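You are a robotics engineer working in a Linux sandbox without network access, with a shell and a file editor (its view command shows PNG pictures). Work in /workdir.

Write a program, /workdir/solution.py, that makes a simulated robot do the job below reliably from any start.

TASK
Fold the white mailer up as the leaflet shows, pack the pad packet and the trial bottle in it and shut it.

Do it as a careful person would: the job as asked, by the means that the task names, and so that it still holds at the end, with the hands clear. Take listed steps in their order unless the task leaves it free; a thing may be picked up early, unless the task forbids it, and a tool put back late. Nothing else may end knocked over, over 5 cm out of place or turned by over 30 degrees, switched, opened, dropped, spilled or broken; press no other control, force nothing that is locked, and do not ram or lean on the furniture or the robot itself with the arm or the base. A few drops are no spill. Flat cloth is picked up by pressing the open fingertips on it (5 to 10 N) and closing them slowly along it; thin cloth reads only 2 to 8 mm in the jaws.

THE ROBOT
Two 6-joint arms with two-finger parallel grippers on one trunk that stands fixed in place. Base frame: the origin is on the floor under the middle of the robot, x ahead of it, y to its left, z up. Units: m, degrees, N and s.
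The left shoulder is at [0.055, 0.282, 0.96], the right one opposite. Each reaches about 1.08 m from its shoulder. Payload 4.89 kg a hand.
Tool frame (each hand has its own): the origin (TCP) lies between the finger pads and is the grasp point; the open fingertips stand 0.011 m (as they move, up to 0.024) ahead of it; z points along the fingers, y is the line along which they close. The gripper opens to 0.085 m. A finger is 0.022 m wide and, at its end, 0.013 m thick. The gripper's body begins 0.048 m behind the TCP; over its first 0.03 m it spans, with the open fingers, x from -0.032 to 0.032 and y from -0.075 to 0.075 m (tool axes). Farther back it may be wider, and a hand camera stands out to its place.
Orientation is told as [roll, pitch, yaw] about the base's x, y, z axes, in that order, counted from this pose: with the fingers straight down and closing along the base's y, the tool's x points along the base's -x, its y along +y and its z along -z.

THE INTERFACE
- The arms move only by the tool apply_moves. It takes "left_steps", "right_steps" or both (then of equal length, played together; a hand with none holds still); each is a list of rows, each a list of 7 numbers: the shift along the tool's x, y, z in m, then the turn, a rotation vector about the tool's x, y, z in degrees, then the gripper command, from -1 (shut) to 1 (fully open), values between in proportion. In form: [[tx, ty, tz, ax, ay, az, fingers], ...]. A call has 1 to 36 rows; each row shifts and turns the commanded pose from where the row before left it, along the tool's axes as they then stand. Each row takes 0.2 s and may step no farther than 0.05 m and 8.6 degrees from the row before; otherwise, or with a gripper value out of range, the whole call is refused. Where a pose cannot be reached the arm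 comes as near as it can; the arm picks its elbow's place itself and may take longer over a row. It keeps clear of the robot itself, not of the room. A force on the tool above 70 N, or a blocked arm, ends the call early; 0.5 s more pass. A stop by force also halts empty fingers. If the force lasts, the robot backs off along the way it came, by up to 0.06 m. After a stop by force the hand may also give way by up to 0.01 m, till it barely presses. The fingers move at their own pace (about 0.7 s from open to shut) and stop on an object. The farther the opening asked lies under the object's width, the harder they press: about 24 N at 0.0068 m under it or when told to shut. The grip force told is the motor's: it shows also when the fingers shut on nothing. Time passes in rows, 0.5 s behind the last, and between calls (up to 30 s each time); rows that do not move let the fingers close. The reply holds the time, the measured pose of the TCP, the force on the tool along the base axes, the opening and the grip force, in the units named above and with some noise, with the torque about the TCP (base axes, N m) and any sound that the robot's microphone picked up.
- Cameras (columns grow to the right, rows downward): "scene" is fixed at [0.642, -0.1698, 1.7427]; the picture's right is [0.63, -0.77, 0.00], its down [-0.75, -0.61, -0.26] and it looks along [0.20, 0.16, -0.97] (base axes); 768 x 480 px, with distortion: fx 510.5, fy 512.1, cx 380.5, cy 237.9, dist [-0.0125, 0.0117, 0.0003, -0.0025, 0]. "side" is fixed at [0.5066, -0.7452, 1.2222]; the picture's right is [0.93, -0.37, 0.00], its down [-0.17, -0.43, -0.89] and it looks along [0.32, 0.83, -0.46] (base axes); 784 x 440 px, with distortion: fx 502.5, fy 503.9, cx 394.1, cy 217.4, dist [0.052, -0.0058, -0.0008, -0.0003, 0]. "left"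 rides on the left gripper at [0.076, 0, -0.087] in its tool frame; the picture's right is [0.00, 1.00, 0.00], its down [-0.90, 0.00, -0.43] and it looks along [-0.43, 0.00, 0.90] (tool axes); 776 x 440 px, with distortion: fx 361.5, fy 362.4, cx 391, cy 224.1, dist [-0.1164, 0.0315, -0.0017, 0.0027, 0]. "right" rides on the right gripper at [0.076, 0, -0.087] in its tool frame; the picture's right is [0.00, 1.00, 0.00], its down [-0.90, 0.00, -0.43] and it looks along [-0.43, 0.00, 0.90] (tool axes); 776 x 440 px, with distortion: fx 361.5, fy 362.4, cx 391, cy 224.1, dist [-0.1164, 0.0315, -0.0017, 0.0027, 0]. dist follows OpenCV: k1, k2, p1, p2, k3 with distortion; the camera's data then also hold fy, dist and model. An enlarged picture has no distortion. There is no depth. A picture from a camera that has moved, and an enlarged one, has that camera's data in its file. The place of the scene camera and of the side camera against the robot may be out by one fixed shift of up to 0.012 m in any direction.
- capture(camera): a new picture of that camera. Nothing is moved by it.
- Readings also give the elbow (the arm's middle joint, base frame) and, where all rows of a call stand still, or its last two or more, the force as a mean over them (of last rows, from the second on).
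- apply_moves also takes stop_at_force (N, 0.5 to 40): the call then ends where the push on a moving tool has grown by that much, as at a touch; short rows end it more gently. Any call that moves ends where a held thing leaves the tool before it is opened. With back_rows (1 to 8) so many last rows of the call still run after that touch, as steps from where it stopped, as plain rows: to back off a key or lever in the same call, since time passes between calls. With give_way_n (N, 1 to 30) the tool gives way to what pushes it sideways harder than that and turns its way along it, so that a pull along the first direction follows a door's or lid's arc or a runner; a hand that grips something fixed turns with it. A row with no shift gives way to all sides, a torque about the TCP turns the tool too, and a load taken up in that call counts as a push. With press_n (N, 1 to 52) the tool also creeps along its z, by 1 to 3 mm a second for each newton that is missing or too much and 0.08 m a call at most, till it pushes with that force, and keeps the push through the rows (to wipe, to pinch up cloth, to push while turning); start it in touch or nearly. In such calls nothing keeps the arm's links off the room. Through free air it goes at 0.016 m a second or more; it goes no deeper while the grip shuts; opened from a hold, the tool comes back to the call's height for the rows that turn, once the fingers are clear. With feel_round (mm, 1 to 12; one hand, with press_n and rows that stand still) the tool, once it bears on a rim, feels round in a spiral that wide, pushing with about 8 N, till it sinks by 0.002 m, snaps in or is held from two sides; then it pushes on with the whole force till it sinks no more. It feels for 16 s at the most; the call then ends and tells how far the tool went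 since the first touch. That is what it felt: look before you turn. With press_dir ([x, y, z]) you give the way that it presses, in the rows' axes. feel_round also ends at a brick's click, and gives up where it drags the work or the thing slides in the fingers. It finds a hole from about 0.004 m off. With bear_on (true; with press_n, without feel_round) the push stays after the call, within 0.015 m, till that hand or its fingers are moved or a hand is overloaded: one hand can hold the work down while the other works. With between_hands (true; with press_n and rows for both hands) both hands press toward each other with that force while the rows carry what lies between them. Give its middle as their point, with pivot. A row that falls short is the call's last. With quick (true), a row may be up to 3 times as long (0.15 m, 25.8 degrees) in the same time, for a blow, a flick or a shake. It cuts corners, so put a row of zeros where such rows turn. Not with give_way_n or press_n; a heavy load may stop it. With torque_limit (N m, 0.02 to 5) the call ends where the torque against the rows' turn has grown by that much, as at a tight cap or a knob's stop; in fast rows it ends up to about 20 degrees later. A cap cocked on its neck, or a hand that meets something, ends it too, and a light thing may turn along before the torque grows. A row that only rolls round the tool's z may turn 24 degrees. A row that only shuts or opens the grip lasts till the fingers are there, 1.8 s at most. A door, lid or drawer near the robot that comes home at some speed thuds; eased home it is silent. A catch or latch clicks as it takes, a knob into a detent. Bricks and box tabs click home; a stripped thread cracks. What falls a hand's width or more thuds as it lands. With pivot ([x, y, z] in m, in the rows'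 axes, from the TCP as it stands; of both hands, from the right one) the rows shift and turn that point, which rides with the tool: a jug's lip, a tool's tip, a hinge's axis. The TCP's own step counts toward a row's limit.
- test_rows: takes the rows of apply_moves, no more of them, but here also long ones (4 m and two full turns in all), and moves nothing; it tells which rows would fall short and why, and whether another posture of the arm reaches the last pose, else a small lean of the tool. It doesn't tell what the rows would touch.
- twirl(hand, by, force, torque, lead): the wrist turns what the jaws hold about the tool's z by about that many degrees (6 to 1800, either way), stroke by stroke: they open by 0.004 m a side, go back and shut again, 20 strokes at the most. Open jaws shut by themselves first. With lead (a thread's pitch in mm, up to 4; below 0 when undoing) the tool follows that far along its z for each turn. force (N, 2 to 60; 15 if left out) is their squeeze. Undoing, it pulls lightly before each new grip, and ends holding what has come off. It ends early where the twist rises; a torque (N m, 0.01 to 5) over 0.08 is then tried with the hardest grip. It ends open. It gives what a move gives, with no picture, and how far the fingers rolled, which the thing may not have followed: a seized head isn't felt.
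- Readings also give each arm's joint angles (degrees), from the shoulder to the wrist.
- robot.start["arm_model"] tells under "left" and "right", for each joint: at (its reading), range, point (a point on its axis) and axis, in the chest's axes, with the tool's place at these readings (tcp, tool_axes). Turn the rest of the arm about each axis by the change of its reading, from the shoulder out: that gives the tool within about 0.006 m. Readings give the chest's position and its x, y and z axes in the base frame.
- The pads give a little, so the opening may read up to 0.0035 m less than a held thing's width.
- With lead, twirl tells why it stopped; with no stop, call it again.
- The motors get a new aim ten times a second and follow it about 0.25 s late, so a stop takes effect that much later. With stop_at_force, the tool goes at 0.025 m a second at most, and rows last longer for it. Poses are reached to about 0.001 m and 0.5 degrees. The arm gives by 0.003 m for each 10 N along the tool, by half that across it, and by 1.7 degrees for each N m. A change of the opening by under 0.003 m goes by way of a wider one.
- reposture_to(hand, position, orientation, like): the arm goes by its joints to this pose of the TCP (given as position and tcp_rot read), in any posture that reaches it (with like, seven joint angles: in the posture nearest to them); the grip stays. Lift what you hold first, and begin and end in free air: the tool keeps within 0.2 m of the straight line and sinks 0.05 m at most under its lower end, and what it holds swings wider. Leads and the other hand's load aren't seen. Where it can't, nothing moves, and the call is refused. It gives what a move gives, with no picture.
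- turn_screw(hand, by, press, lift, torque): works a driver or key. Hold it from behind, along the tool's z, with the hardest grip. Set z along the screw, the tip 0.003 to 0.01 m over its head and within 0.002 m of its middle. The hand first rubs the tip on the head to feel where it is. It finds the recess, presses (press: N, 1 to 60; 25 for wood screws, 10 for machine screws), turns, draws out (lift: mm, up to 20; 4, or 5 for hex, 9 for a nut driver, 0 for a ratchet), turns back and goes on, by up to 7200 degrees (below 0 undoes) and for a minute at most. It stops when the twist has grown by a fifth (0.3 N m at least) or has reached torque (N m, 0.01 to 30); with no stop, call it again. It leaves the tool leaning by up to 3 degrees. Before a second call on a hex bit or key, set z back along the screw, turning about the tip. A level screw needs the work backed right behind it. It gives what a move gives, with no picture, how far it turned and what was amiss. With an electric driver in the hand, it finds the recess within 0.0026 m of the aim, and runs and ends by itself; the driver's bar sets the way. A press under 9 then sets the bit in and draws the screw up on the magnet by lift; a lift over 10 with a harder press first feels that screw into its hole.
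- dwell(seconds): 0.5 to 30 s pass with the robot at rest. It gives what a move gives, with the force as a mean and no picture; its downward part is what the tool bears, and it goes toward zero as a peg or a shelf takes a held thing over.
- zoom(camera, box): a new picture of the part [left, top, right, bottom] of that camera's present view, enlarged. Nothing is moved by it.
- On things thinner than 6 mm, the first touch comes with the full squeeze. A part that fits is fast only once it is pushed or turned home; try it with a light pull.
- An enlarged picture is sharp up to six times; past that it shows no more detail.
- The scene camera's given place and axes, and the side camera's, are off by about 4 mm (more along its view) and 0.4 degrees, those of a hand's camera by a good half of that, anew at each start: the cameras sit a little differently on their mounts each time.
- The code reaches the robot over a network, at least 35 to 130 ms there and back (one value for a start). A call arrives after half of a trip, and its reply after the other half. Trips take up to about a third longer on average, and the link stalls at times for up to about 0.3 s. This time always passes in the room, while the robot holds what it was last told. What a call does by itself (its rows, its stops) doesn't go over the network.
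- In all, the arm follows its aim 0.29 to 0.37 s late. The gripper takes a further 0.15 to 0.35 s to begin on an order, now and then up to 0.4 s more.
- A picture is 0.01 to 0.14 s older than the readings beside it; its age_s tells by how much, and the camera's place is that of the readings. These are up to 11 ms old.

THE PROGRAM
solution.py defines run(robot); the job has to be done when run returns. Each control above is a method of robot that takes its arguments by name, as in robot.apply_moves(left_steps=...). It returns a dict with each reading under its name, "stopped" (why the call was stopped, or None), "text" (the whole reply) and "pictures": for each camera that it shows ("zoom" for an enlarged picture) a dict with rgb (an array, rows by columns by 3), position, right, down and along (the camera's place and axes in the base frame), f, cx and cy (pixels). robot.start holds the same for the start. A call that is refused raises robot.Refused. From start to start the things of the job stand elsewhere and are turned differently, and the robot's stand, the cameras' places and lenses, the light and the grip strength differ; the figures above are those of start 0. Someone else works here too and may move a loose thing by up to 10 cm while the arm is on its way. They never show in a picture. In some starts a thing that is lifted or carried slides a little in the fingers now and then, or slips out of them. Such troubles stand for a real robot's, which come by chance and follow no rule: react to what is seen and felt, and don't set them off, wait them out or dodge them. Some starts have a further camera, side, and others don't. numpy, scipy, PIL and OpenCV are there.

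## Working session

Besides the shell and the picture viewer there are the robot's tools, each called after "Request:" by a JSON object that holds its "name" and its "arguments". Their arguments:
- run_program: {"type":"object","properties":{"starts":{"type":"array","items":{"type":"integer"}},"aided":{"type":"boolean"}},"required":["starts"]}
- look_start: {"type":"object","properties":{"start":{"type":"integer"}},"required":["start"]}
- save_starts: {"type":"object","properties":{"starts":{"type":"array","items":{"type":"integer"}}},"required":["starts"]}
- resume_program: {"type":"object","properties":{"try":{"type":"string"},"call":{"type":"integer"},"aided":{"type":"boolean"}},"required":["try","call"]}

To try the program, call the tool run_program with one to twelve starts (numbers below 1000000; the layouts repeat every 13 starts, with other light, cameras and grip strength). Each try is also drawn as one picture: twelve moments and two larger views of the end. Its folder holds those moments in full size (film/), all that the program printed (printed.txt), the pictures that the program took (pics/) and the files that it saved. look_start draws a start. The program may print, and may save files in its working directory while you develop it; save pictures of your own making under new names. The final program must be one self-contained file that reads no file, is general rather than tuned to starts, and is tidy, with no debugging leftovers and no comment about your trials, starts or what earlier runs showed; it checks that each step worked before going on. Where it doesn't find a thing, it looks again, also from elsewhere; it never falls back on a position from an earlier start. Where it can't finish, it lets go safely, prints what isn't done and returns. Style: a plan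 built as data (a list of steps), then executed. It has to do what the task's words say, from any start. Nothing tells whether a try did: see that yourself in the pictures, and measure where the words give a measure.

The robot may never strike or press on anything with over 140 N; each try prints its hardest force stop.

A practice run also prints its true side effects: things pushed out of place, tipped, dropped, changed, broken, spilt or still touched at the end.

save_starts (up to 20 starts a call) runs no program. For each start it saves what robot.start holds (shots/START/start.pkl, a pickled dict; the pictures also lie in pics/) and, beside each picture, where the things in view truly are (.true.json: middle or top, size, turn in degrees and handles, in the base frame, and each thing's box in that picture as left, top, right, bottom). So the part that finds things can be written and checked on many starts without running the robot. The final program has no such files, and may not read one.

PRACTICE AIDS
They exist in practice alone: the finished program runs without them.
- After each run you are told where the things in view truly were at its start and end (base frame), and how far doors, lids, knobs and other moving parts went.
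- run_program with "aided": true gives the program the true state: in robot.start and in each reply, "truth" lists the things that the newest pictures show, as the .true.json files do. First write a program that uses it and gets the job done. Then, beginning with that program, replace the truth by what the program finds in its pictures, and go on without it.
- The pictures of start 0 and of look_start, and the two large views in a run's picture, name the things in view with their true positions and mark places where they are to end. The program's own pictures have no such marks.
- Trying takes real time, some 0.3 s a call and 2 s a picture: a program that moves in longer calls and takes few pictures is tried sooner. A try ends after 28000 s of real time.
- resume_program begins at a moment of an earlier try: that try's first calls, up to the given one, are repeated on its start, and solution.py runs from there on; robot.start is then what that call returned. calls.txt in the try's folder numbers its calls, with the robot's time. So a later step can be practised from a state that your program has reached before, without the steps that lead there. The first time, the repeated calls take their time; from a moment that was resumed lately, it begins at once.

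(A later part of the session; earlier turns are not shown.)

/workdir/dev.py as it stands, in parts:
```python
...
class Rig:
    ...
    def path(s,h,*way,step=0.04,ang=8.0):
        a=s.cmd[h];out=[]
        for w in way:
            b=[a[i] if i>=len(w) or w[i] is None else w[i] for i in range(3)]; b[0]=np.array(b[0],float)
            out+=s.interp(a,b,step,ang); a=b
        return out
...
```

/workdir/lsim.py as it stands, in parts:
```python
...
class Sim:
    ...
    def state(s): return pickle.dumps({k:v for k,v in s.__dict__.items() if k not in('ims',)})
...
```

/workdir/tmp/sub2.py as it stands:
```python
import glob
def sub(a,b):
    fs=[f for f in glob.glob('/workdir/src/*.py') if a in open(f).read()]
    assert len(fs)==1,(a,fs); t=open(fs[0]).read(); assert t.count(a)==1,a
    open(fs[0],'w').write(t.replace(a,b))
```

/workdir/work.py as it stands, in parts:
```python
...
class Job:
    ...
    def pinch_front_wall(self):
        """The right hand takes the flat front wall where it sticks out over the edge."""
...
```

```bash
cd /workdir && sed -n 299,556p src/f_job.py; cat src/g_plan.py; cat tmp/inject.py
```

```text
    def carry_in(self, name, filled):
        """Lay a thing from front to back in a free half of the box, and tell whether that went well.
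        If it has slid in the fingers or catches, put it back on the table."""
        arms, width = self.arms, GOODS[name][1]
        hand, grasp = self.pick(name)
        s, slide = SIDE[OTHER[hand] if filled == [hand] else hand], 0

        def over_box(height, ahead=0, aside=0):
            tip = (s * (61 - width / 2), 1.5 - GRIP_OFFSET + slide, CARD + GRIP_HEIGHT + width / 2 * sin(9))
            pose = self.box.pose(tip, (s * sin(9), 0, -cos(9)), width=width).opened(0)
            return pose.moved(self.box.way(SIDE[hand] * aside, -ahead, height))

        arms.move(hand, grasp.raised(30).opened(0), over_box(30, 20, 220), step=30)
        self.lies_still(OTHER[hand], ["back wall"])
        slide = self.slide_in_hand(hand, name)
        if slide is not None:
            way_in = [over_box(76, 20, 190), over_box(76, 20), over_box(76)]
            arms.move(hand, *way_in, step=30)
            if self.holds(hand, name) and self.lower(hand, over_box(0)) < GOODS_HEIGHT + 5:
                self.release(hand, name)
                return True
            arms.move(hand, *way_in[::-1], step=30)
        if self.holds(hand, name):
            arms.move(hand, grasp.raised(45).opened(0), step=30)
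            self.lower(hand, grasp)
        self.release(hand, name)
        return False

    def slide_in_hand(self, hand, name):
        """How far a held thing sits off its place toward the hand's camera; None if far off, tilted or lost."""
        near, far = held_ends(*self.arms.capture(hand), self.state, self.arms.measured(hand))
        slide = near + GRIP_OFFSET - GOODS[name][0] / 2
        if self.holds(hand, name) and abs(slide) < 8 and abs(near + far - GOODS[name][0]) < 9:
            return slide if abs(slide) > 2.5 else 0
        return None

    def shift_box(self, hand, u):
        """Slide the open box by a side wall until it stands square, that far along the table's edge."""
        self.steady_box(hand)
        self.take_box(hand, Frame(*self.bench.point((u, self.standing_depth - WORK_DEPTH, 0)), self.bench.yaw))
        self.let_go(hand)

    def take_box(self, hand, place):
        """The hand that holds a wall slides the box to a place."""
        self.arms.move(hand, self.box.carried(self.arms.aim[hand], place), step=10, bend=3)
        self.state.update({"x": place.origin[0], "y": place.origin[1], "yaw": place.yaw})

    def centre_box(self):
        """Bring the box back if it no longer stands square and within reach of both hands."""
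        for _ in range(3):
            self.look(*SIDE, hinges=["back wall"])
            u, v, _ = self.bench.local(self.box.origin)
            if (abs(u) < 35 and abs(v + WORK_DEPTH - self.standing_depth) < 15
                    and abs(wrap(self.box.yaw - self.bench.yaw)) < 7):
                return
            self.shift_box("left" if u < 0 else "right", 0)
        raise Trouble("the box does not come to stand square")

    # The blank

    def align(self):
        """Drag the blank until it lies square, with its front wall out over the table's edge.
        A drag that slips or snags is made up for by the next one."""
        arms, bench = self.arms, self.bench
        obstacles = [thing.origin for thing in self.goods.values()]
        spots = [spot for spot in pressing_spots() if abs(spot[1]) < 25 or "back wall" not in self.state]

        def finger(hand, tip, line):
            tip = tip.real, tip.imag, -2.5
            camera = vec(line.real, line.imag, 0) * SIDE[hand]
            return bench.pose(tip, way_down(hand, bench.point(tip)) @ bench.axes, camera)

        for _ in range(20):
            self.look(*SIDE)
            u, v, _ = bench.local(self.box.origin)
            if abs(u) < 25 and abs(v) < 6 and abs(wrap(self.box.yaw - bench.yaw)) < 2.5:
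                return
            paths = (plan_drag(self.box, spots, bench, obstacles, UPRIGHT_REACH)
                     or plan_drag(self.box, spots, bench, obstacles, UPRIGHT_REACH + 70))
            require(paths, "the blank lies where it can't be dragged")
            poses = {hand: [finger(hand, tip, line) for tip, line in zip(path, paths[1] - paths[0])]
                     for hand, path in zip(SIDE, paths)}
            arms.together({hand: [poses[hand][0].raised(60), poses[hand][0].raised(10)] for hand in SIDE})
            arms.together({hand: poses[hand][:1] for hand in SIDE}, step=4)
            with suppress(Stopped):
                arms.together(poses, step=30)
            arms.together({hand: [arms.aim[hand].raised(60)] for hand in SIDE})
        raise Trouble("the blank does not come to lie square")

    def pinch_front_wall(self):
        """The right hand takes the flat front wall where it sticks out over the edge."""
        arms = self.arms
        for _ in range(3):
            self.align()
            pinch = front_wall_pose(self.box, "right", elevation=20).opened(56)
            ready = pinch.moved(self.box.way(0, -60, 0))
            arms.move("right", ready.raised(100), ready)
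            arms.move("right", pinch, step=20)
            self.state["front wall"] = 20
            if 0.8 < arms.grip("right", 0) < 4 and self.lies_still("left"):
                return
            self.state["front wall"] = 0
            arms.grip("right", 56)
            arms.move("right", ready, ready.raised(100))
        raise Trouble("the front wall is not grasped")

    def raise_walls(self):
        """Crease the back wall until it stands by itself, and end with the front wall upright in the right hand.
        If that has slid far in the fingers, pass it to the left hand and back for a new grip."""
        for _ in range(4):
            try:
                self.roll_over()
            except Slipped:
                roll = self.find_slipped()
                if roll < 8:
                    self.pinch_front_wall()
                    continue
                self.catch_front_wall(roll)
            self.rest_box("right")
            self.holder = "right"
            self.state["front wall"] = 90
            self.look("left", hinges=["back wall"])
            if not -6 < self.arms.aim["right"].point[2] - front_wall_pose(self.box, "right").point[2] < 16:
                self.hand_over("right")
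                self.hand_over("left")
            if self.state["back wall"] > 58:
                return
        raise Trouble("the back wall does not stand")

    def roll_over(self):
        """Roll the base over onto the pinned lid and back, with the back crease borne down on the table."""
        arms, box = self.arms, self.box

        def rolled(roll):
            return front_wall_pose(box, "right", roll, min(84, 20 + 0.75 * roll))

        lid_down = self.state.get("back wall", 0)
        arms.move("right", rolled(lid_down), step=10, bend=4)
        self.check_pinch("right")
        pin = box.pose((-64, 204, 4.5), (0.6, 0.38, -1), outward("left"), offset=(6, 0, -5))
        arms.move("left", pin.raised(60), pin.raised(8))
        arms.move("left", pin, step=4)
        self.lead_front_wall([rolled(roll) for roll in span(lid_down, 108, 5.5)])
        rise = self.bear_down("right", 7, 24)
        arms.move("left", pin.raised(30), pin.moved(box.way(-220, -5, 85)))
        self.lead_front_wall([rolled(roll).raised(rise) for roll in (*span(113, 135, 5.5), *span(135, 147, 2))])
        arms.wait(30)
        self.roll_back(147, rise)
        self.state["back wall"] = 68

    def roll_back(self, first, rise=0):
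        """Roll the base down from that angle until it lies level, and set the front wall upright."""
        self.lead_front_wall([
            front_wall_pose(self.box, "right", roll, np.interp(roll, (0, 70, 120), (90, 50, 84))).raised(rise)
            for roll in span(first, 0, 5)])

    def lead_front_wall(self, poses):
        """Move the right hand through poses, a few at a time, as long as it has the front wall."""
        for first in range(0, len(poses), 7):
            self.arms.move("right", *poses[first:first + 7])
            self.check_pinch("right")

    def find_slipped(self):
        """Find the mailer once it has got away. It lies on its base, or else on its lid with the base
        standing up; gives the angle by which the base does so."""
        arms, self.holder = self.arms, None
        arms.grip("right", 30)
        arms.move("right", arms.aim["right"].backed(60))
        pictures, yaws = self.overview(), self.state["yaw"] + span(-44, 44, 4)
        shapes = [{hinge: angle, "front wall": fold}
                  for hinge in ("roll", "back wall") for angle in (10, 30, 50, 70) for fold in (-40, 0, 40)]
        fits = [fit_mailer(pictures, search_mailer(pictures[0], {**self.state, **shape}, yaws),
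                           {**PLACE_SPREAD, **dict.fromkeys(shape, 12)}, WIDE_REACHES) for shape in shapes]
        (state, fit), shape = max(zip(fits, shapes), key=lambda entry: entry[0][1])
        require(fit > 0.45 and shift_between(state, self.state) < 200, "the mailer has slipped away")
        self.state = state
        self.look(*SIDE, hinges=shape)
        roll = self.state.pop("roll", 0)
        if roll:
            self.state["back wall"] = roll
        return roll

    def catch_front_wall(self, roll):
        """Grasp the front wall of a base that stands up, lay that level and slide it back to its place."""
        arms = self.arms
        pinch = front_wall_pose(self.box, "right", roll, np.clip(roll + self.state["front wall"], 20, 100)).opened(56)
        arms.move("right", self.aloft("right", pinch.backed(70)), pinch.backed(70))
        require(not arms.move("right", pinch, step=10, stop_at_force=10), "the table is in the way")
        arms.grip("right", 0)
        self.roll_back(roll)
        self.take_box("right", self.bench)

    def bear_down(self, hand, least, most):
        """Set the height of the hand on the front wall so that the table pushes back with a force in that
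        range; gives how far the hand rose for it."""
        arms, rise = self.arms, 0
        for _ in range(14):
            arms.wait(0.5)
            self.check_pinch(hand)
            force = arms.force(hand)[2]
            if least < force < most:
                break
            step = np.clip((force - (least + most) / 2) / STIFFNESS, -4, 4)
            arms.move(hand, arms.aim[hand].raised(step))
            rise += step
        return rise

    def rest_box(self, hand):
        """Let the base lie level under the hand on the front wall, without being pressed."""
        self.bear_down(hand, 5, 24)
        self.bear_down(hand, 1, 3)
        self.arms.move(hand, self.arms.aim[hand].raised(1.5))

    def check_pinch(self, hand):
        if not 0.8 < self.arms.width(hand) < 8:
            raise Slipped("the front wall has slipped out of the fingers")

    def stays_folded(self, hand, folded, sprung, v=0):
        """Look (from that far behind the middle) whether hinges stand as folded rather than as sprung back."""
        self.state.update(folded)
        _, picture = self.look(hand, hinges=["back wall"], v=v)
        if paper_share(picture, self.state, sprung, self.edge[0]) < 0.5:
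            return True
        self.state.update(sprung)
        return False

    def fold_back_ear(self, hand):
        """Sweep the ear far round, so that it springs back to square."""
        arms, s = self.arms, SIDE[hand]
        for _ in range(2):
            box = self.box
            behind = back_ear_pose(box, hand, 0).moved(box.way(0, 28, 0))
            beside = behind.moved(box.way(s * 40, 0, 0))
            arms.move(hand, beside.moved(box.way(s * 50, -40, 160)), beside.raised(100), beside, behind)
            arms.move(hand, *[back_ear_pose(box, hand, angle) for angle in span(0, 163, 10)], step=15)
            arms.move(hand, *[back_ear_pose(box, hand, angle) for angle in span(163, 70, 12)],
                      back_ear_pose(box, hand, 70).backed(60), step=20)
            arms.move(hand, standing_lid_pose(box, hand, 100, 185))
            if self.stays_folded(hand, {f"{hand} back ear": 84, "back wall": 80}, {f"{hand} back ear": 10}):
                return
        raise Trouble(f"the {hand} back ear does not stay folded")

    def fold_front_ear(self, hand):
        """Sweep the ear far round, so that it springs back to square."""
        arms = self.arms
        for _ in range(2):
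            box = self.box
            arms.move(hand, front_ear_pose(box, hand, -20).raised(110),
                      *[front_ear_pose(box, hand, angle) for angle in span(-20, 163, 12)])
            arms.move(hand, *[front_ear_pose(box, hand, angle) for angle in span(163, 110, 12)],
                      front_ear_pose(box, hand, 110).raised(90), step=20)
            arms.move(hand, arms.aim[hand].moved(box.way(SIDE[hand] * 110, 0, 40)))
            if self.stays_folded(hand, {f"{hand} front ear": 85}, {f"{hand} front ear": 10}):
                return
        raise Trouble(f"the {hand} front ear does not stay folded")

    def slide_box(self, hand, depth):
        """The hand that holds the front wall slides the box until its middle is that far from the edge."""
# ---------------------------------------------------------------- the plan

PLAN = [
    ("find the blank and the table's edge", Job.survey),
    ("calibrate the cameras", Job.calibrate),
    *[(f"put the {name} out of the way", Job.put_aside, name) for name in GOODS],
    ("lay the blank ready and grasp its front wall", Job.pinch_front_wall),
    ("raise the front and back walls", Job.raise_walls),
    ("fold the left back ear in", Job.fold_back_ear, "left"),
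    ("fold the left front ear in", Job.fold_front_ear, "left"),
    ("draw the box to the table's edge", Job.slide_box, "right", TIPPING_DEPTH),
    ("fold and lock the left side wall", Job.fold_side, "left"),
    ("change hands", Job.hand_over, "right"),
    ("fold the right back ear in", Job.fold_back_ear, "right"),
    ("fold the right front ear in", Job.fold_front_ear, "right"),
    ("fold and lock the right side wall", Job.fold_side, "right"),
    ("stand the box on the table", Job.stand_box, "left"),
    *[(f"pack the {name}", Job.pack, name) for name in GOODS],
    ("stand the box square", Job.centre_box),
    ("steady the box at the right", Job.steady_box, "right"),
    ("crease the left wing", Job.crease_wing, "left"),
    ("let go of the right wall", Job.let_go, "right"),
    ("steady the box at the left", Job.steady_box, "left"),
    ("crease the right wing", Job.crease_wing, "right"),
    ("take hold of the lid", Job.take_lid),
    ("let go of the left wall", Job.let_go, "left"),
    ("tuck the wings in", Job.tuck_wings),
    ("crease the flap", Job.crease_flap),
    ("let go of the lid", Job.release_lid),
    ("set the right wing square", Job.spread_wing),
    ("tuck the flap in", Job.tuck_flap),
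    ("press the lid shut", Job.press_lid),
    ("take the hands away", Job.withdraw),
]


def run(robot):
    job = Job(robot)
    for number, (task, step, *arguments) in enumerate(PLAN):
        try:
            step(job, *arguments)
        except (Trouble, robot.Refused) as trouble:
            print(f"Could not {task}: {trouble}.")
            print("Not done:", "; ".join(entry[0] for entry in PLAN[number:]))
            try:
                job.give_up()
            except (Trouble, robot.Refused) as trouble:
                print(f"Could not take the hands away: {trouble}.")
            return
    print("The mailer is folded, packed and shut.")

SLIDES={6754: (1, 5), 5433: (2, 1), 6731: (3, 5), 6209: (4, 3), 6297: (6, 3), 7029: (10, 0), 6604: (10, 2), 6143: (9, 6)}
_lf=Job.lead_front_wall
_n={}
def _lead(self,poses):
    arms=self.arms; k=round(arms.robot.start['left_position'][0]*1e4); mv=arms.move
    def move(hand,*poses,**o):
        _n[k]=_n.get(k,0)+1; case=SLIDES.get(k)
        if case and _n[k]==case[0]:
            del SLIDES[k]; j=min(case[1],len(poses)-1); p=poses[j]; q=p.backed(70)
            print('   SLIP',case); mv(hand,*poses[:j+1]); mv(hand,*[p.opened(40)]*4); return mv(hand,q.opened(40),*[q]*4,step=12)
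        return mv(hand,*poses,**o)
    arms.move=move
    try: _lf(self,poses)
    finally: del arms.move
Job.lead_front_wall=_lead
_bd=Job.bear_down
def _b(s,*a): r=_bd(s,*a); print('   bear',a,round(r,1),s.arms.force('right')); return r
Job.bear_down=_b
_cf=Job.find_slipped
def _c(s): r=_cf(s); print('   found',round(r),round(s.state['back wall']),round(s.state['front wall']),s.box.origin,round(s.box.yaw)); return r
Job.find_slipped=_c
```

```bash
cd /workdir && python3 - <<'E'
import sys; sys.path.insert(0,'tmp')
from sub2 import sub
sub('''                if roll < 8:
                    self.pinch_front_wall()''','''                if roll < 8 and self.state["front wall"] < 35:
                    self.pinch_front_wall()''')
sub('''        return roll

    def catch_front_wall(self, roll):
        """Grasp the front wall of a base that stands up, lay that level and slide it back to its place."""''','''        return max(roll, 0)

    def catch_front_wall(self, roll):
        """Grasp the front wall where it stands up, lay the base level and slide it back to its place."""''')
E
grep -n "def span" -A8 src/a_base.py; grep -n "def front_wall_pose" -A16 src/e_poses.py; cat src/c_arms.py; ./mk.sh dev 6 "" "$(cat tmp/inject.py)"; tail -30 runs/089_start19/log.txt
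```

```text
58:def span(first, last, step):
59-    """Evenly spaced values from first to last, at most step apart."""
60-    return np.linspace(first, last, int(np.ceil(abs(last - first) / step)) + 1)
61-
62-
63-def fingertip_lead(width):
64-    """How far the fingertips stand ahead of the TCP; the fingers swing on links."""
65-    return np.sqrt(57.5 ** 2 - (width / 2 - 5.7) ** 2) - 33
66-
18:def front_wall_pose(box, hand, roll=0, elevation=90, u=52):
19-    """Pinching the front wall, with the base rolled up about its back crease."""
20-    s = SIDE[hand]
21-    crease = vec(s * u, HALF_DEPTH * (1 - 2 * cos(roll)), CARD / 2 + 2 * HALF_DEPTH * sin(roll))
22-    wall = vec(0, -cos(elevation), sin(elevation))
23-    return box.pose(crease + 30 * wall, -wall * cos(20) - vec(s * sin(20), 0, 0), outward(hand))
24-
25-
26-def back_ear_pose(box, hand, angle):
27-    """A fingertip low behind a back ear folded by angle, the hand leaning clear of the lid."""
28-    def by_angle(*values):
29-        return np.interp(angle, (0, 60, 100, 160), values)
30-
31-    s, twist = SIDE[hand], by_angle(0, 25, 70, 90)
32-    ear, behind = vec(s * cos(angle), -sin(angle), 0), vec(s * sin(angle), cos(angle), 0)
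33-    tip = (vec(s * FRONT_HALF, HALF_DEPTH, by_angle(16, 14, 10, 7))
34-           + by_angle(40, 38, 35, 33) * ear + by_angle(14, 14, 13, 12) * behind)
# ---------------------------------------------------------------- the arms

FINGERS_DOWN = np.diag([-1.0, 1.0, -1.0])
FULL_OPENING = 85
ROWS_PER_CALL = 36
UPRIGHT_REACH = 885
STIFFNESS = 2.7  # N per mm that an arm gives


def untwisted(along):
    """The tool axes that result from leaning the fingers from straight down to this direction."""
    lean = np.arccos(np.clip(-along[2], -1, 1))
    return Rotation.from_rotvec(np.cross(-UP, along) / np.sinc(lean / np.pi)).as_matrix() @ FINGERS_DOWN


def twist_of(hand, axes):
    """The tool's twist about its fingers, counted within the range of the last joint."""
    x, y, _ = untwisted(axes[:, 2]).T @ axes[:, 0]
    middle = -35 * SIDE[hand]
    return middle + wrap(np.degrees(np.arctan2(y, x)) - middle)


def rotation_between(a, b):
    return np.degrees(Rotation.from_matrix(a.T @ b).as_rotvec())


def between(hand, a, b, step, bend):
    """Poses from a to b, at most step and bend apart."""
    count = max(1, int(np.ceil(np.linalg.norm(b.point - a.point) / step)))
    twists = twist_of(hand, a.axes), twist_of(hand, b.axes)
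    while True:
        shares = np.linspace(0, 1, count + 1)
        axes = [untwisted(unit((1 - k) * a.axes[:, 2] + k * b.axes[:, 2]))
                @ turn(UP, np.interp(k, (0, 1), twists)) for k in shares]
        widest = max(np.linalg.norm(rotation_between(*pair)) for pair in zip(axes, axes[1:]))
        if widest <= bend:
            return [Pose(a.point + k * (b.point - a.point), r, b.width) for k, r in zip(shares, axes)][1:]
        count = int(np.ceil(count * widest / bend))


def from_shoulder(hand, points):
    """The level way to points from the axis of that arm's first joint."""
    return (points - vec(60, -420 * SIDE[hand], 0)) * (1, 1, 0)


def reach_of(hand, points):
    return np.linalg.norm(from_shoulder(hand, points), axis=-1)


def way_down(hand, point):
    """The fingers' direction at a point on the table: straight down, or leaning out where that is too far."""
    lean = np.clip((reach_of(hand, point) - UPRIGHT_REACH) / 4.5, 0, 30)
    return sin(lean) * unit(from_shoulder(hand, point)) - cos(lean) * UP


class Arms:
    """Moves the hands through poses and keeps the latest readings."""

    def __init__(self, robot):
        self.robot, self.reading, self.heard = robot, robot.start, ""
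        self.aim = {hand: self.measured(hand) for hand in SIDE}
        self.aim_weight = dict.fromkeys(SIDE, 50)

    def measured(self, hand):
        turned = Rotation.from_euler("xyz", self.reading[f"{hand}_tcp_rot"], degrees=True)
        return Pose(vec(*self.reading[f"{hand}_position"]) * 1000, turned.as_matrix() @ FINGERS_DOWN,
                    self.width(hand))

    def width(self, hand):
        return self.reading[f"{hand}_width"] * 1000

    def force(self, hand):
        return vec(*self.reading[f"{hand}_ft_force"])

    def wait(self, seconds):
        self.reading = self.robot.dwell(seconds=seconds)

    def capture(self, *cameras):
        return [Picture(camera, self.robot.capture(camera=camera)["pictures"][camera]) for camera in cameras]

    def move(self, hand, *poses, **options):
        return self.together({hand: poses}, **options)

    def together(self, routes, step=45, bend=8, **options):
        """Move each hand through its poses, all at once. Tell whether a touch ended the move."""
        paths = {}
        for hand, poses in routes.items():
            paths[hand] = [self.aim[hand]]
            for pose in poses:
                paths[hand] += between(hand, paths[hand][-1], pose, step, bend)
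        length = max(map(len, paths.values()), default=0)
        paths = {hand: path[1:] + path[-1:] * (length - len(path)) for hand, path in paths.items()}
        for first in range(0, length - 1, ROWS_PER_CALL):
            stop = self.send({hand: path[first:first + ROWS_PER_CALL] for hand, path in paths.items()}, options)
            if stop and "held thing" in stop:
                row = first + int(re.search(r"row (\d+)", stop).group(1)) - 1
                return self.together({hand: path[row:] for hand, path in paths.items()}, step, bend, **options)
            if stop and "stop_at_force" not in options:
                raise Stopped(f"a move was stopped: {stop}")
            if stop:
                return True
        return False

    def send(self, paths, options):
        """One call of apply_moves; gives the reason if it was stopped."""
        rows = {f"{hand}_steps": [
            [*map(float, (b.point - a.point) @ a.axes / 1000), *map(float, rotation_between(a.axes, b.axes)),
             float(np.clip(2 * b.width / FULL_OPENING - 1, -1, 1))]
            for a, b in zip([self.aim[hand]] + path, path)] for hand, path in paths.items()}
        self.reading = reply = self.robot.apply_moves(**rows, **options)
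        self.heard += reply.get("heard") or ""
        short = any("out of reach" in key for key in reply)
        for hand, path in paths.items():
            self.track(hand, path[-1], short or reply["stopped"] or "press_n" in options)
        if short:
            raise Trouble("a pose is out of reach")
        return reply["stopped"]

    def track(self, hand, aim, interrupted):
        """Keep up with the commanded pose. After an interruption it is averaged anew from readings."""
        if interrupted:
            self.aim_weight[hand] = 0
        if interrupted or np.linalg.norm(self.force(hand)) < 2.5:
            self.aim_weight[hand] += 1
            measured, gain = self.measured(hand), 1 / self.aim_weight[hand]
            nudge = Rotation.from_rotvec(np.radians(rotation_between(aim.axes, measured.axes)) * gain)
            aim = Pose(aim.point + (measured.point - aim.point) * gain, aim.axes @ nudge.as_matrix(), aim.width)
        self.aim[hand] = aim

    def grip(self, hand, width):
        """Set the opening and let the fingers get there."""
        self.move(hand, *[self.aim[hand].opened(width)] * 3)
        return self.width(hand)


   fit #99 q=0.85 [682.2   1.3 740.  -88.4] {'back wall': 70, 'front wall': 45} err [ 0.7  1.1 -0.4] tilt 0 | Fw=19
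   fit #99 q=0.64 [682.1   1.2 740.  -88.4] {'back wall': 70, 'front wall': -73} err [ 0.8  1.1 -0.4] tilt 0 | Fw=19
   fit #99 q=0.85 [682.2   1.3 740.  -88.4] {'back wall': 70, 'front wall': 45} err [ 0.7  1.1 -0.4] tilt 0 | Fw=19
   fit #99 q=0.85 [682.2   1.3 740.  -88.4] {'back wall': 70, 'front wall': 45} err [ 0.7  1.1 -0.4] tilt 0 | Fw=19
   fit #99 q=0.64 [682.1   1.2 740.  -88.4] {'back wall': 70, 'front wall': -73} err [ 0.8  1.1 -0.4] tilt 0 | Fw=19
   fit #99 q=0.85 [682.2   1.3 740.  -88.4] {'back wall': 70, 'front wall': 45} err [ 0.7  1.1 -0.4] tilt 0 | Fw=19
   fit #99 q=0.85 [682.2   1.3 740.  -88.4] {'back wall': 70, 'front wall': 45} err [ 0.7  1.1 -0.4] tilt 0 | Fw=19
   fit #103 q=0.90 [681.4   1.7 740.  -88.4] {'back wall': 70, 'front wall': 46} err [ 0.3  0.4 -0.4] tilt 0 | Fw=19
   found 0 70 46 [681.4   1.7 740. ] -88
   fit #107 q=0.91 [681.5   1.6 740.  -88.4] {} err [ 0.4  0.5 -0.4] tilt 0 | Fw=19
   fit #115 q=0.14 [686.9   0.  740.  -89.4] {} err [ 0.3 27.9 -0.4] tilt 0 | Fw=19
   fit #115 q=0.94 [658.6   0.2 740.  -89.5] {} err [-0.2 -0.4 -0.5] tilt 0 | Fw=19
   fit #124 q=0.16 [671.6   6.4 740.  -88.6] {} err [  0.3 -12.4  -4.6] tilt 0 | Fw=19
   fit #124 q=0.65 [684.    6.5 740.  -84.2] {} err [ 0.5 -0.  -0.2] tilt 0 | Fw=19
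   fit #124 q=0.65 [684.    6.5 740.  -84.2] {} err [ 0.5 -0.  -0.2] tilt 0 | Fw=19
   fit #124 q=0.65 [684.    6.5 740.  -84.2] {} err [ 0.5 -0.  -0.2] tilt 0 | Fw=19
   fit #132 q=0.16 [675.9   1.  740.  -83.9] {} err [ 1.1 18.9  6.1] tilt 0 | Fw=19
   fit #132 q=0.65 [656.7  -0.2 740.  -90. ] {} err [ 0.2 -0.3  0. ] tilt 0 | Fw=19
   fit #132 q=0.65 [656.7  -0.2 740.  -90. ] {} err [ 0.2 -0.3  0. ] tilt 0 | Fw=19
   fit #132 q=0.65 [656.7  -0.2 740.  -90. ] {} err [ 0.2 -0.3  0. ] tilt 0 | Fw=19
   fit #141 q=0.22 [673.7   5.6 740.  -88.7] {} err [ 0.2 -8.3 -2.7] tilt 0 | Fw=19
   fit #141 q=0.65 [682.3   5.6 740.  -85.7] {} err [0.4 0.3 0.3] tilt 0 | Fw=19
   fit #141 q=0.65 [682.3   5.6 740.  -85.7] {} err [0.4 0.3 0.3] tilt 0 | Fw=19
   fit #141 q=0.65 [682.3   5.6 740.  -85.7] {} err [0.4 0.3 0.3] tilt 0 | Fw=19
   fit #149 q=0.15 [675.8   1.4 740.  -83.8] {} err [ 1.6 18.7  6.2] tilt 0 | Fw=19
   fit #149 q=0.63 [656.6   1.  740.  -89.7] {} err [ 0.  -0.4  0.3] tilt 0 | Fw=19
   fit #149 q=0.63 [656.6   1.  740.  -89.7] {} err [ 0.  -0.4  0.3] tilt 0 | Fw=19
   fit #149 q=0.63 [656.6   1.  740.  -89.7] {} err [ 0.  -0.4  0.3] tilt 0 | Fw=19
FAILED Trouble('the front wall is not grasped') [('raise_walls', 'self.pinch_front_wall()'), ('pinch_front_wall', 'raise Trouble("the front wall is not grasped")')]
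Fw=45
```

Request:
{"name": "run_program", "arguments": {"starts": [19,18,23], "aided": true}}

```text
start 19: the program ran to its end; ended at 201 s after 120 calls; force stops 0; side effects: mailer front is still touched; picture: runs/090_start19/film.png
truly, at the start (base frame, m): white mailer middle [0.787, 0.079, 0.741], turned -67.0 degrees; pad packet middle [0.725, 0.424, 0.749], turned 166.0 degrees; white mailer inside top [0.791, 0.08, 0.742], turned -67.0 degrees; trial bottle middle [0.794, -0.194, 0.75], turned -30.0 degrees; white mailer left inner wall middle [0.714, 0.25, 0.741], turned to 0.0 degrees (shut 90.0, open 0.0); white mailer right front ear middle [0.753, -0.053, 0.741], turned to -0.0 degrees (shut 90.0, open 0.0); white mailer left wall top middle [0.727, 0.219, 0.741], turned to 0.0 degrees (shut 90.0, open 0.0); white mailer left outer wall middle [0.741, 0.187, 0.741], turned to -0.0 degrees (shut 90.0, open 0.0); white mailer front wall middle [0.709, 0.045, 0.741], turned to 0.0 degrees (shut 90.0, open 0.0); white mailer right inner wall middle [0.861, -0.092, 0.741], turned to 0.0 degrees (shut 90.0, open 0.0); white mailer right wall top middle [0.847, -0.061, 0.741], turned to 0.0 degrees (shut 90.0, open 0.0); white mailer left back ear middle [0.822, 0.21, 0.741], turned to 0.0 degrees (shut 90.0, open 0.0); white mailer right outer wall middle [0.834, -0.03, 0.741], turned to -0.0 degrees (shut 90.0, open 0.0); white mailer left front ear middle [0.668, 0.144, 0.741], turned to -0.0 degrees (shut 90.0, open 0.0); white mailer left lid wing middle [0.904, 0.24, 0.741], turned to 0.0 degrees (shut 90.0, open 0.0)
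truly, at the end (base frame, m): white mailer middle [0.657, -0.001, 0.742], turned -90.0 degrees; pad packet middle [0.725, 0.424, 0.749], turned 166.0 degrees; white mailer inside top [0.661, -0.001, 0.743], turned -90.0 degrees; trial bottle middle [0.796, -0.38, 0.75], turned 0.0 degrees; white mailer right front ear middle [0.603, -0.108, 0.773], turned to 0.9 degrees (shut 90.0, open 0.0); white mailer front wall middle [0.603, -0.001, 0.774], turned to 89.3 degrees (shut 90.0, open 0.0); white mailer right outer wall middle [0.657, -0.119, 0.742], turned to 0.4 degrees (shut 90.0, open 0.0); white mailer right wall top middle [0.657, -0.153, 0.742], turned to 0.5 degrees (shut 90.0, open 0.0); white mailer right back ear middle [0.72, -0.108, 0.77], turned to 0.8 degrees (shut 90.0, open 0.0); white mailer back wall middle [0.721, -0.001, 0.771], turned to 71.4 degrees (shut 90.0, open 0.0); white mailer right inner wall middle [0.656, -0.187, 0.743], turned to 0.1 degrees (shut 90.0, open 0.0); white mailer right lid wing middle [0.749, -0.102, 0.852], turned to 0.4 degrees (shut 90.0, open 0.0); white mailer lid middle [0.749, -0.001, 0.851], turned to -0.3 degrees (shut 90.0, open 0.0); white mailer left front ear middle [0.604, 0.106, 0.773], turned to 0.1 degrees (shut 90.0, open 0.0); white mailer left lid wing middle [0.749, 0.101, 0.852], turned to 0.1 degrees (shut 90.0, open 0.0); white mailer left outer wall middle [0.657, 0.117, 0.742], turned to 0.0 degrees (shut 90.0, open 0.0)
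truly, parts that move: white mailer left inner wall turns from 90 (shut) to 0 (open) degrees: 0 at the start, 0 to 0 on the way, 0 at the end; white mailer right front ear turns from 90 (shut) to 0 (open) degrees: -0 at the start, -0 to 0.9 on the way, 0.9 at the end; white mailer left wall top turns from 90 (shut) to 0 (open) degrees: 0 at the start, 0 to 0 on the way, 0 at the end; white mailer left outer wall turns from 90 (shut) to 0 (open) degrees: -0 at the start, -0.7 to 0.8 on the way, 0 at the end; white mailer front wall turns from 90 (shut) to 0 (open) degrees: 0 at the start, -71.3 to 90 on the way, 89.3 at the end; white mailer right inner wall turns from 90 (shut) to 0 (open) degrees: 0 at the start, 0 to 0.1 on the way, 0.1 at the end; white mailer right wall top turns from 90 (shut) to 0 (open) degrees: 0 at the start, 0 to 0.5 on the way, 0.5 at the end; white mailer left back ear turns from 90 (shut) to 0 (open) degrees: 0 at the start, 0 to 0.1 on the way, 0 at the end
END Bw=71 Fw=89 {'pad packet': array([-424.6,   66. ,    9.1 []

start 18: the program ran to its end; ended at 256 s after 154 calls; force stops 0; side effects: mailer front is still touched; picture: runs/090_start18/film.png
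truly, at the start (base frame, m): white mailer middle [0.802, -0.09, 0.741], turned 42.0 degrees; pad packet middle [0.775, 0.238, 0.749], turned -36.0 degrees; white mailer inside top [0.799, -0.087, 0.742], turned 42.0 degrees; trial bottle middle [0.985, -0.239, 0.75], turned -35.0 degrees; white mailer left inner wall middle [0.663, -0.214, 0.741], turned to -0.0 degrees (shut 90.0, open 0.0); white mailer left front ear middle [0.778, -0.224, 0.741], turned to -0.0 degrees (shut 90.0, open 0.0); white mailer left wall top middle [0.688, -0.191, 0.741], turned to -0.0 degrees (shut 90.0, open 0.0); white mailer left outer wall middle [0.714, -0.168, 0.741], turned to -0.0 degrees (shut 90.0, open 0.0); white mailer right lid wing middle [0.764, 0.105, 0.741], turned to 0.0 degrees (shut 90.0, open 0.0); white mailer tuck flap middle [0.635, 0.098, 0.741], turned to -0.0 degrees (shut 90.0, open 0.0); white mailer left back ear middle [0.666, -0.099, 0.741], turned to 0.0 degrees (shut 90.0, open 0.0); white mailer front wall middle [0.858, -0.154, 0.741], turned to 0.0 degrees (shut 90.0, open 0.0); white mailer lid middle [0.689, 0.037, 0.741], turned to -0.0 degrees (shut 90.0, open 0.0); white mailer right back ear middle [0.826, 0.044, 0.741], turned to 0.0 degrees (shut 90.0, open 0.0); white mailer back wall middle [0.745, -0.026, 0.741], turned to -0.0 degrees (shut 90.0, open 0.0); white mailer left lid wing middle [0.613, -0.03, 0.741], turned to 0.0 degrees (shut 90.0, open 0.0)
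truly, at the end (base frame, m): white mailer middle [0.707, 0.0, 0.741], turned -90.0 degrees; pad packet middle [0.785, 0.38, 0.749], turned 0.0 degrees; white mailer inside top [0.711, 0.0, 0.742], turned -90.0 degrees; trial bottle middle [0.906, -0.382, 0.75], turned 0.0 degrees; white mailer right front ear middle [0.654, -0.107, 0.772], turned to 0.7 degrees (shut 90.0, open 0.0); white mailer front wall middle [0.653, 0.0, 0.773], turned to 90.0 degrees (shut 90.0, open 0.0); white mailer right outer wall middle [0.707, -0.118, 0.742], turned to 0.5 degrees (shut 90.0, open 0.0); white mailer right wall top middle [0.707, -0.152, 0.742], turned to 0.2 degrees (shut 90.0, open 0.0); white mailer right back ear middle [0.77, -0.107, 0.77], turned to 0.2 degrees (shut 90.0, open 0.0); white mailer back wall middle [0.771, 0.0, 0.772], turned to 70.8 degrees (shut 90.0, open 0.0); white mailer right inner wall middle [0.707, -0.186, 0.743], turned to 0.1 degrees (shut 90.0, open 0.0); white mailer right lid wing middle [0.799, -0.101, 0.852], turned to 0.5 degrees (shut 90.0, open 0.0); white mailer lid middle [0.799, 0.0, 0.851], turned to -0.5 degrees (shut 90.0, open 0.0); white mailer left front ear middle [0.654, 0.107, 0.771], turned to 0.7 degrees (shut 90.0, open 0.0); white mailer left lid wing middle [0.799, 0.102, 0.852], turned to 0.6 degrees (shut 90.0, open 0.0); white mailer left outer wall middle [0.707, 0.118, 0.741], turned to 0.5 degrees (shut 90.0, open 0.0)
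truly, parts that move: white mailer left inner wall turns from 90 (shut) to 0 (open) degrees: -0 at the start, -0 to 0.1 on the way, 0 at the end; white mailer left front ear turns from 90 (shut) to 0 (open) degrees: -0 at the start, -0 to 0.8 on the way, 0.7 at the end; white mailer left wall top turns from 90 (shut) to 0 (open) degrees: -0 at the start, -0.1 to -0 on the way, -0 at the end; white mailer left outer wall turns from 90 (shut) to 0 (open) degrees: -0 at the start, -0.7 to 0.9 on the way, 0.5 at the end; white mailer right lid wing turns from 90 (shut) to 0 (open) degrees: 0 at the start, 0 to 0.5 on the way, 0.5 at the end; white mailer tuck flap turns from 90 (shut) to 0 (open) degrees: -0 at the start, -0 to 0.5 on the way, 0.5 at the end; white mailer left back ear turns from 90 (shut) to 0 (open) degrees: 0 at the start, 0 to 0.6 on the way, 0.1 at the end; white mailer front wall turns from 90 (shut) to 0 (open) degrees: 0 at the start, -69.4 to 90 on the way, 90 at the end
END Bw=71 Fw=90 {'pad packet': array([-379.9,   77.7,    8.9 []

start 23: the program ran to its end; ended at 294 s after 167 calls; force stops 0; side effects: mailer front is still touched; picture: runs/090_start23/film.png
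truly, at the start (base frame, m): white mailer middle [0.854, -0.094, 0.741], turned 80.0 degrees; pad packet middle [0.965, 0.397, 0.749], turned 87.0 degrees; white mailer inside top [0.85, -0.094, 0.742], turned 80.0 degrees; trial bottle middle [0.8, -0.43, 0.75], turned 179.0 degrees; white mailer right lid wing middle [0.703, 0.035, 0.741], turned to 0.0 degrees (shut 90.0, open 0.0); white mailer left lid wing middle [0.669, -0.166, 0.741], turned to 0.0 degrees (shut 90.0, open 0.0); white mailer right back ear middle [0.79, 0.025, 0.741], turned to -0.0 degrees (shut 90.0, open 0.0); white mailer tuck flap middle [0.607, -0.052, 0.741], turned to -0.0 degrees (shut 90.0, open 0.0); white mailer right inner wall middle [0.886, 0.089, 0.741], turned to 0.0 degrees (shut 90.0, open 0.0); white mailer left back ear middle [0.753, -0.186, 0.741], turned to 0.0 degrees (shut 90.0, open 0.0); white mailer lid middle [0.687, -0.066, 0.741], turned to -0.0 degrees (shut 90.0, open 0.0); white mailer right wall top middle [0.88, 0.056, 0.741], turned to 0.0 degrees (shut 90.0, open 0.0); white mailer right outer wall middle [0.874, 0.022, 0.741], turned to -0.0 degrees (shut 90.0, open 0.0)
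truly, at the end (base frame, m): white mailer middle [0.757, 0.001, 0.741], turned -90.0 degrees; pad packet middle [0.916, 0.4, 0.749], turned 0.0 degrees; white mailer inside top [0.761, 0.001, 0.742], turned -90.0 degrees; trial bottle middle [0.8, -0.43, 0.75], turned 179.0 degrees; white mailer right front ear middle [0.704, -0.105, 0.772], turned to 0.7 degrees (shut 90.0, open 0.0); white mailer front wall middle [0.704, 0.002, 0.773], turned to 89.7 degrees (shut 90.0, open 0.0); white mailer right outer wall middle [0.757, -0.117, 0.742], turned to 0.6 degrees (shut 90.0, open 0.0); white mailer right wall top middle [0.756, -0.151, 0.742], turned to 0.2 degrees (shut 90.0, open 0.0); white mailer right back ear middle [0.821, -0.106, 0.769], turned to 0.2 degrees (shut 90.0, open 0.0); white mailer back wall middle [0.823, 0.001, 0.771], turned to 68.6 degrees (shut 90.0, open 0.0); white mailer right inner wall middle [0.756, -0.185, 0.742], turned to 0.1 degrees (shut 90.0, open 0.0); white mailer right lid wing middle [0.853, -0.101, 0.85], turned to 0.9 degrees (shut 90.0, open 0.0); white mailer left front ear middle [0.705, 0.109, 0.772], turned to 0.6 degrees (shut 90.0, open 0.0); white mailer lid middle [0.854, 0.001, 0.849], turned to -0.0 degrees (shut 90.0, open 0.0); white mailer left outer wall middle [0.758, 0.119, 0.742], turned to 0.5 degrees (shut 90.0, open 0.0); white mailer left lid wing middle [0.855, 0.102, 0.85], turned to 0.3 degrees (shut 90.0, open 0.0)
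truly, parts that move: white mailer right lid wing turns from 90 (shut) to 0 (open) degrees: 0 at the start, 0 to 1 on the way, 0.9 at the end; white mailer left lid wing turns from 90 (shut) to 0 (open) degrees: 0 at the start, 0 to 0.4 on the way, 0.3 at the end; white mailer right back ear turns from 90 (shut) to 0 (open) degrees: -0 at the start, -5.1 to 1 on the way, 0.2 at the end; white mailer tuck flap turns from 90 (shut) to 0 (open) degrees: -0 at the start, -0 to 1.4 on the way, 1.3 at the end; white mailer right inner wall turns from 90 (shut) to 0 (open) degrees: 0 at the start, 0 to 0.1 on the way, 0.1 at the end; white mailer left back ear turns from 90 (shut) to 0 (open) degrees: 0 at the start, 0 to 0.3 on the way, 0.1 at the end; white mailer lid turns from 90 (shut) to 0 (open) degrees: -0 at the start, -1.1 to 10.5 on the way, -0 at the end; white mailer right wall top turns from 90 (shut) to 0 (open) degrees: 0 at the start, 0 to 0.2 on the way, 0.2 at the end
END Bw=69 Fw=90 {'pad packet': array([-399.3,  155.7,    9.1 []
```

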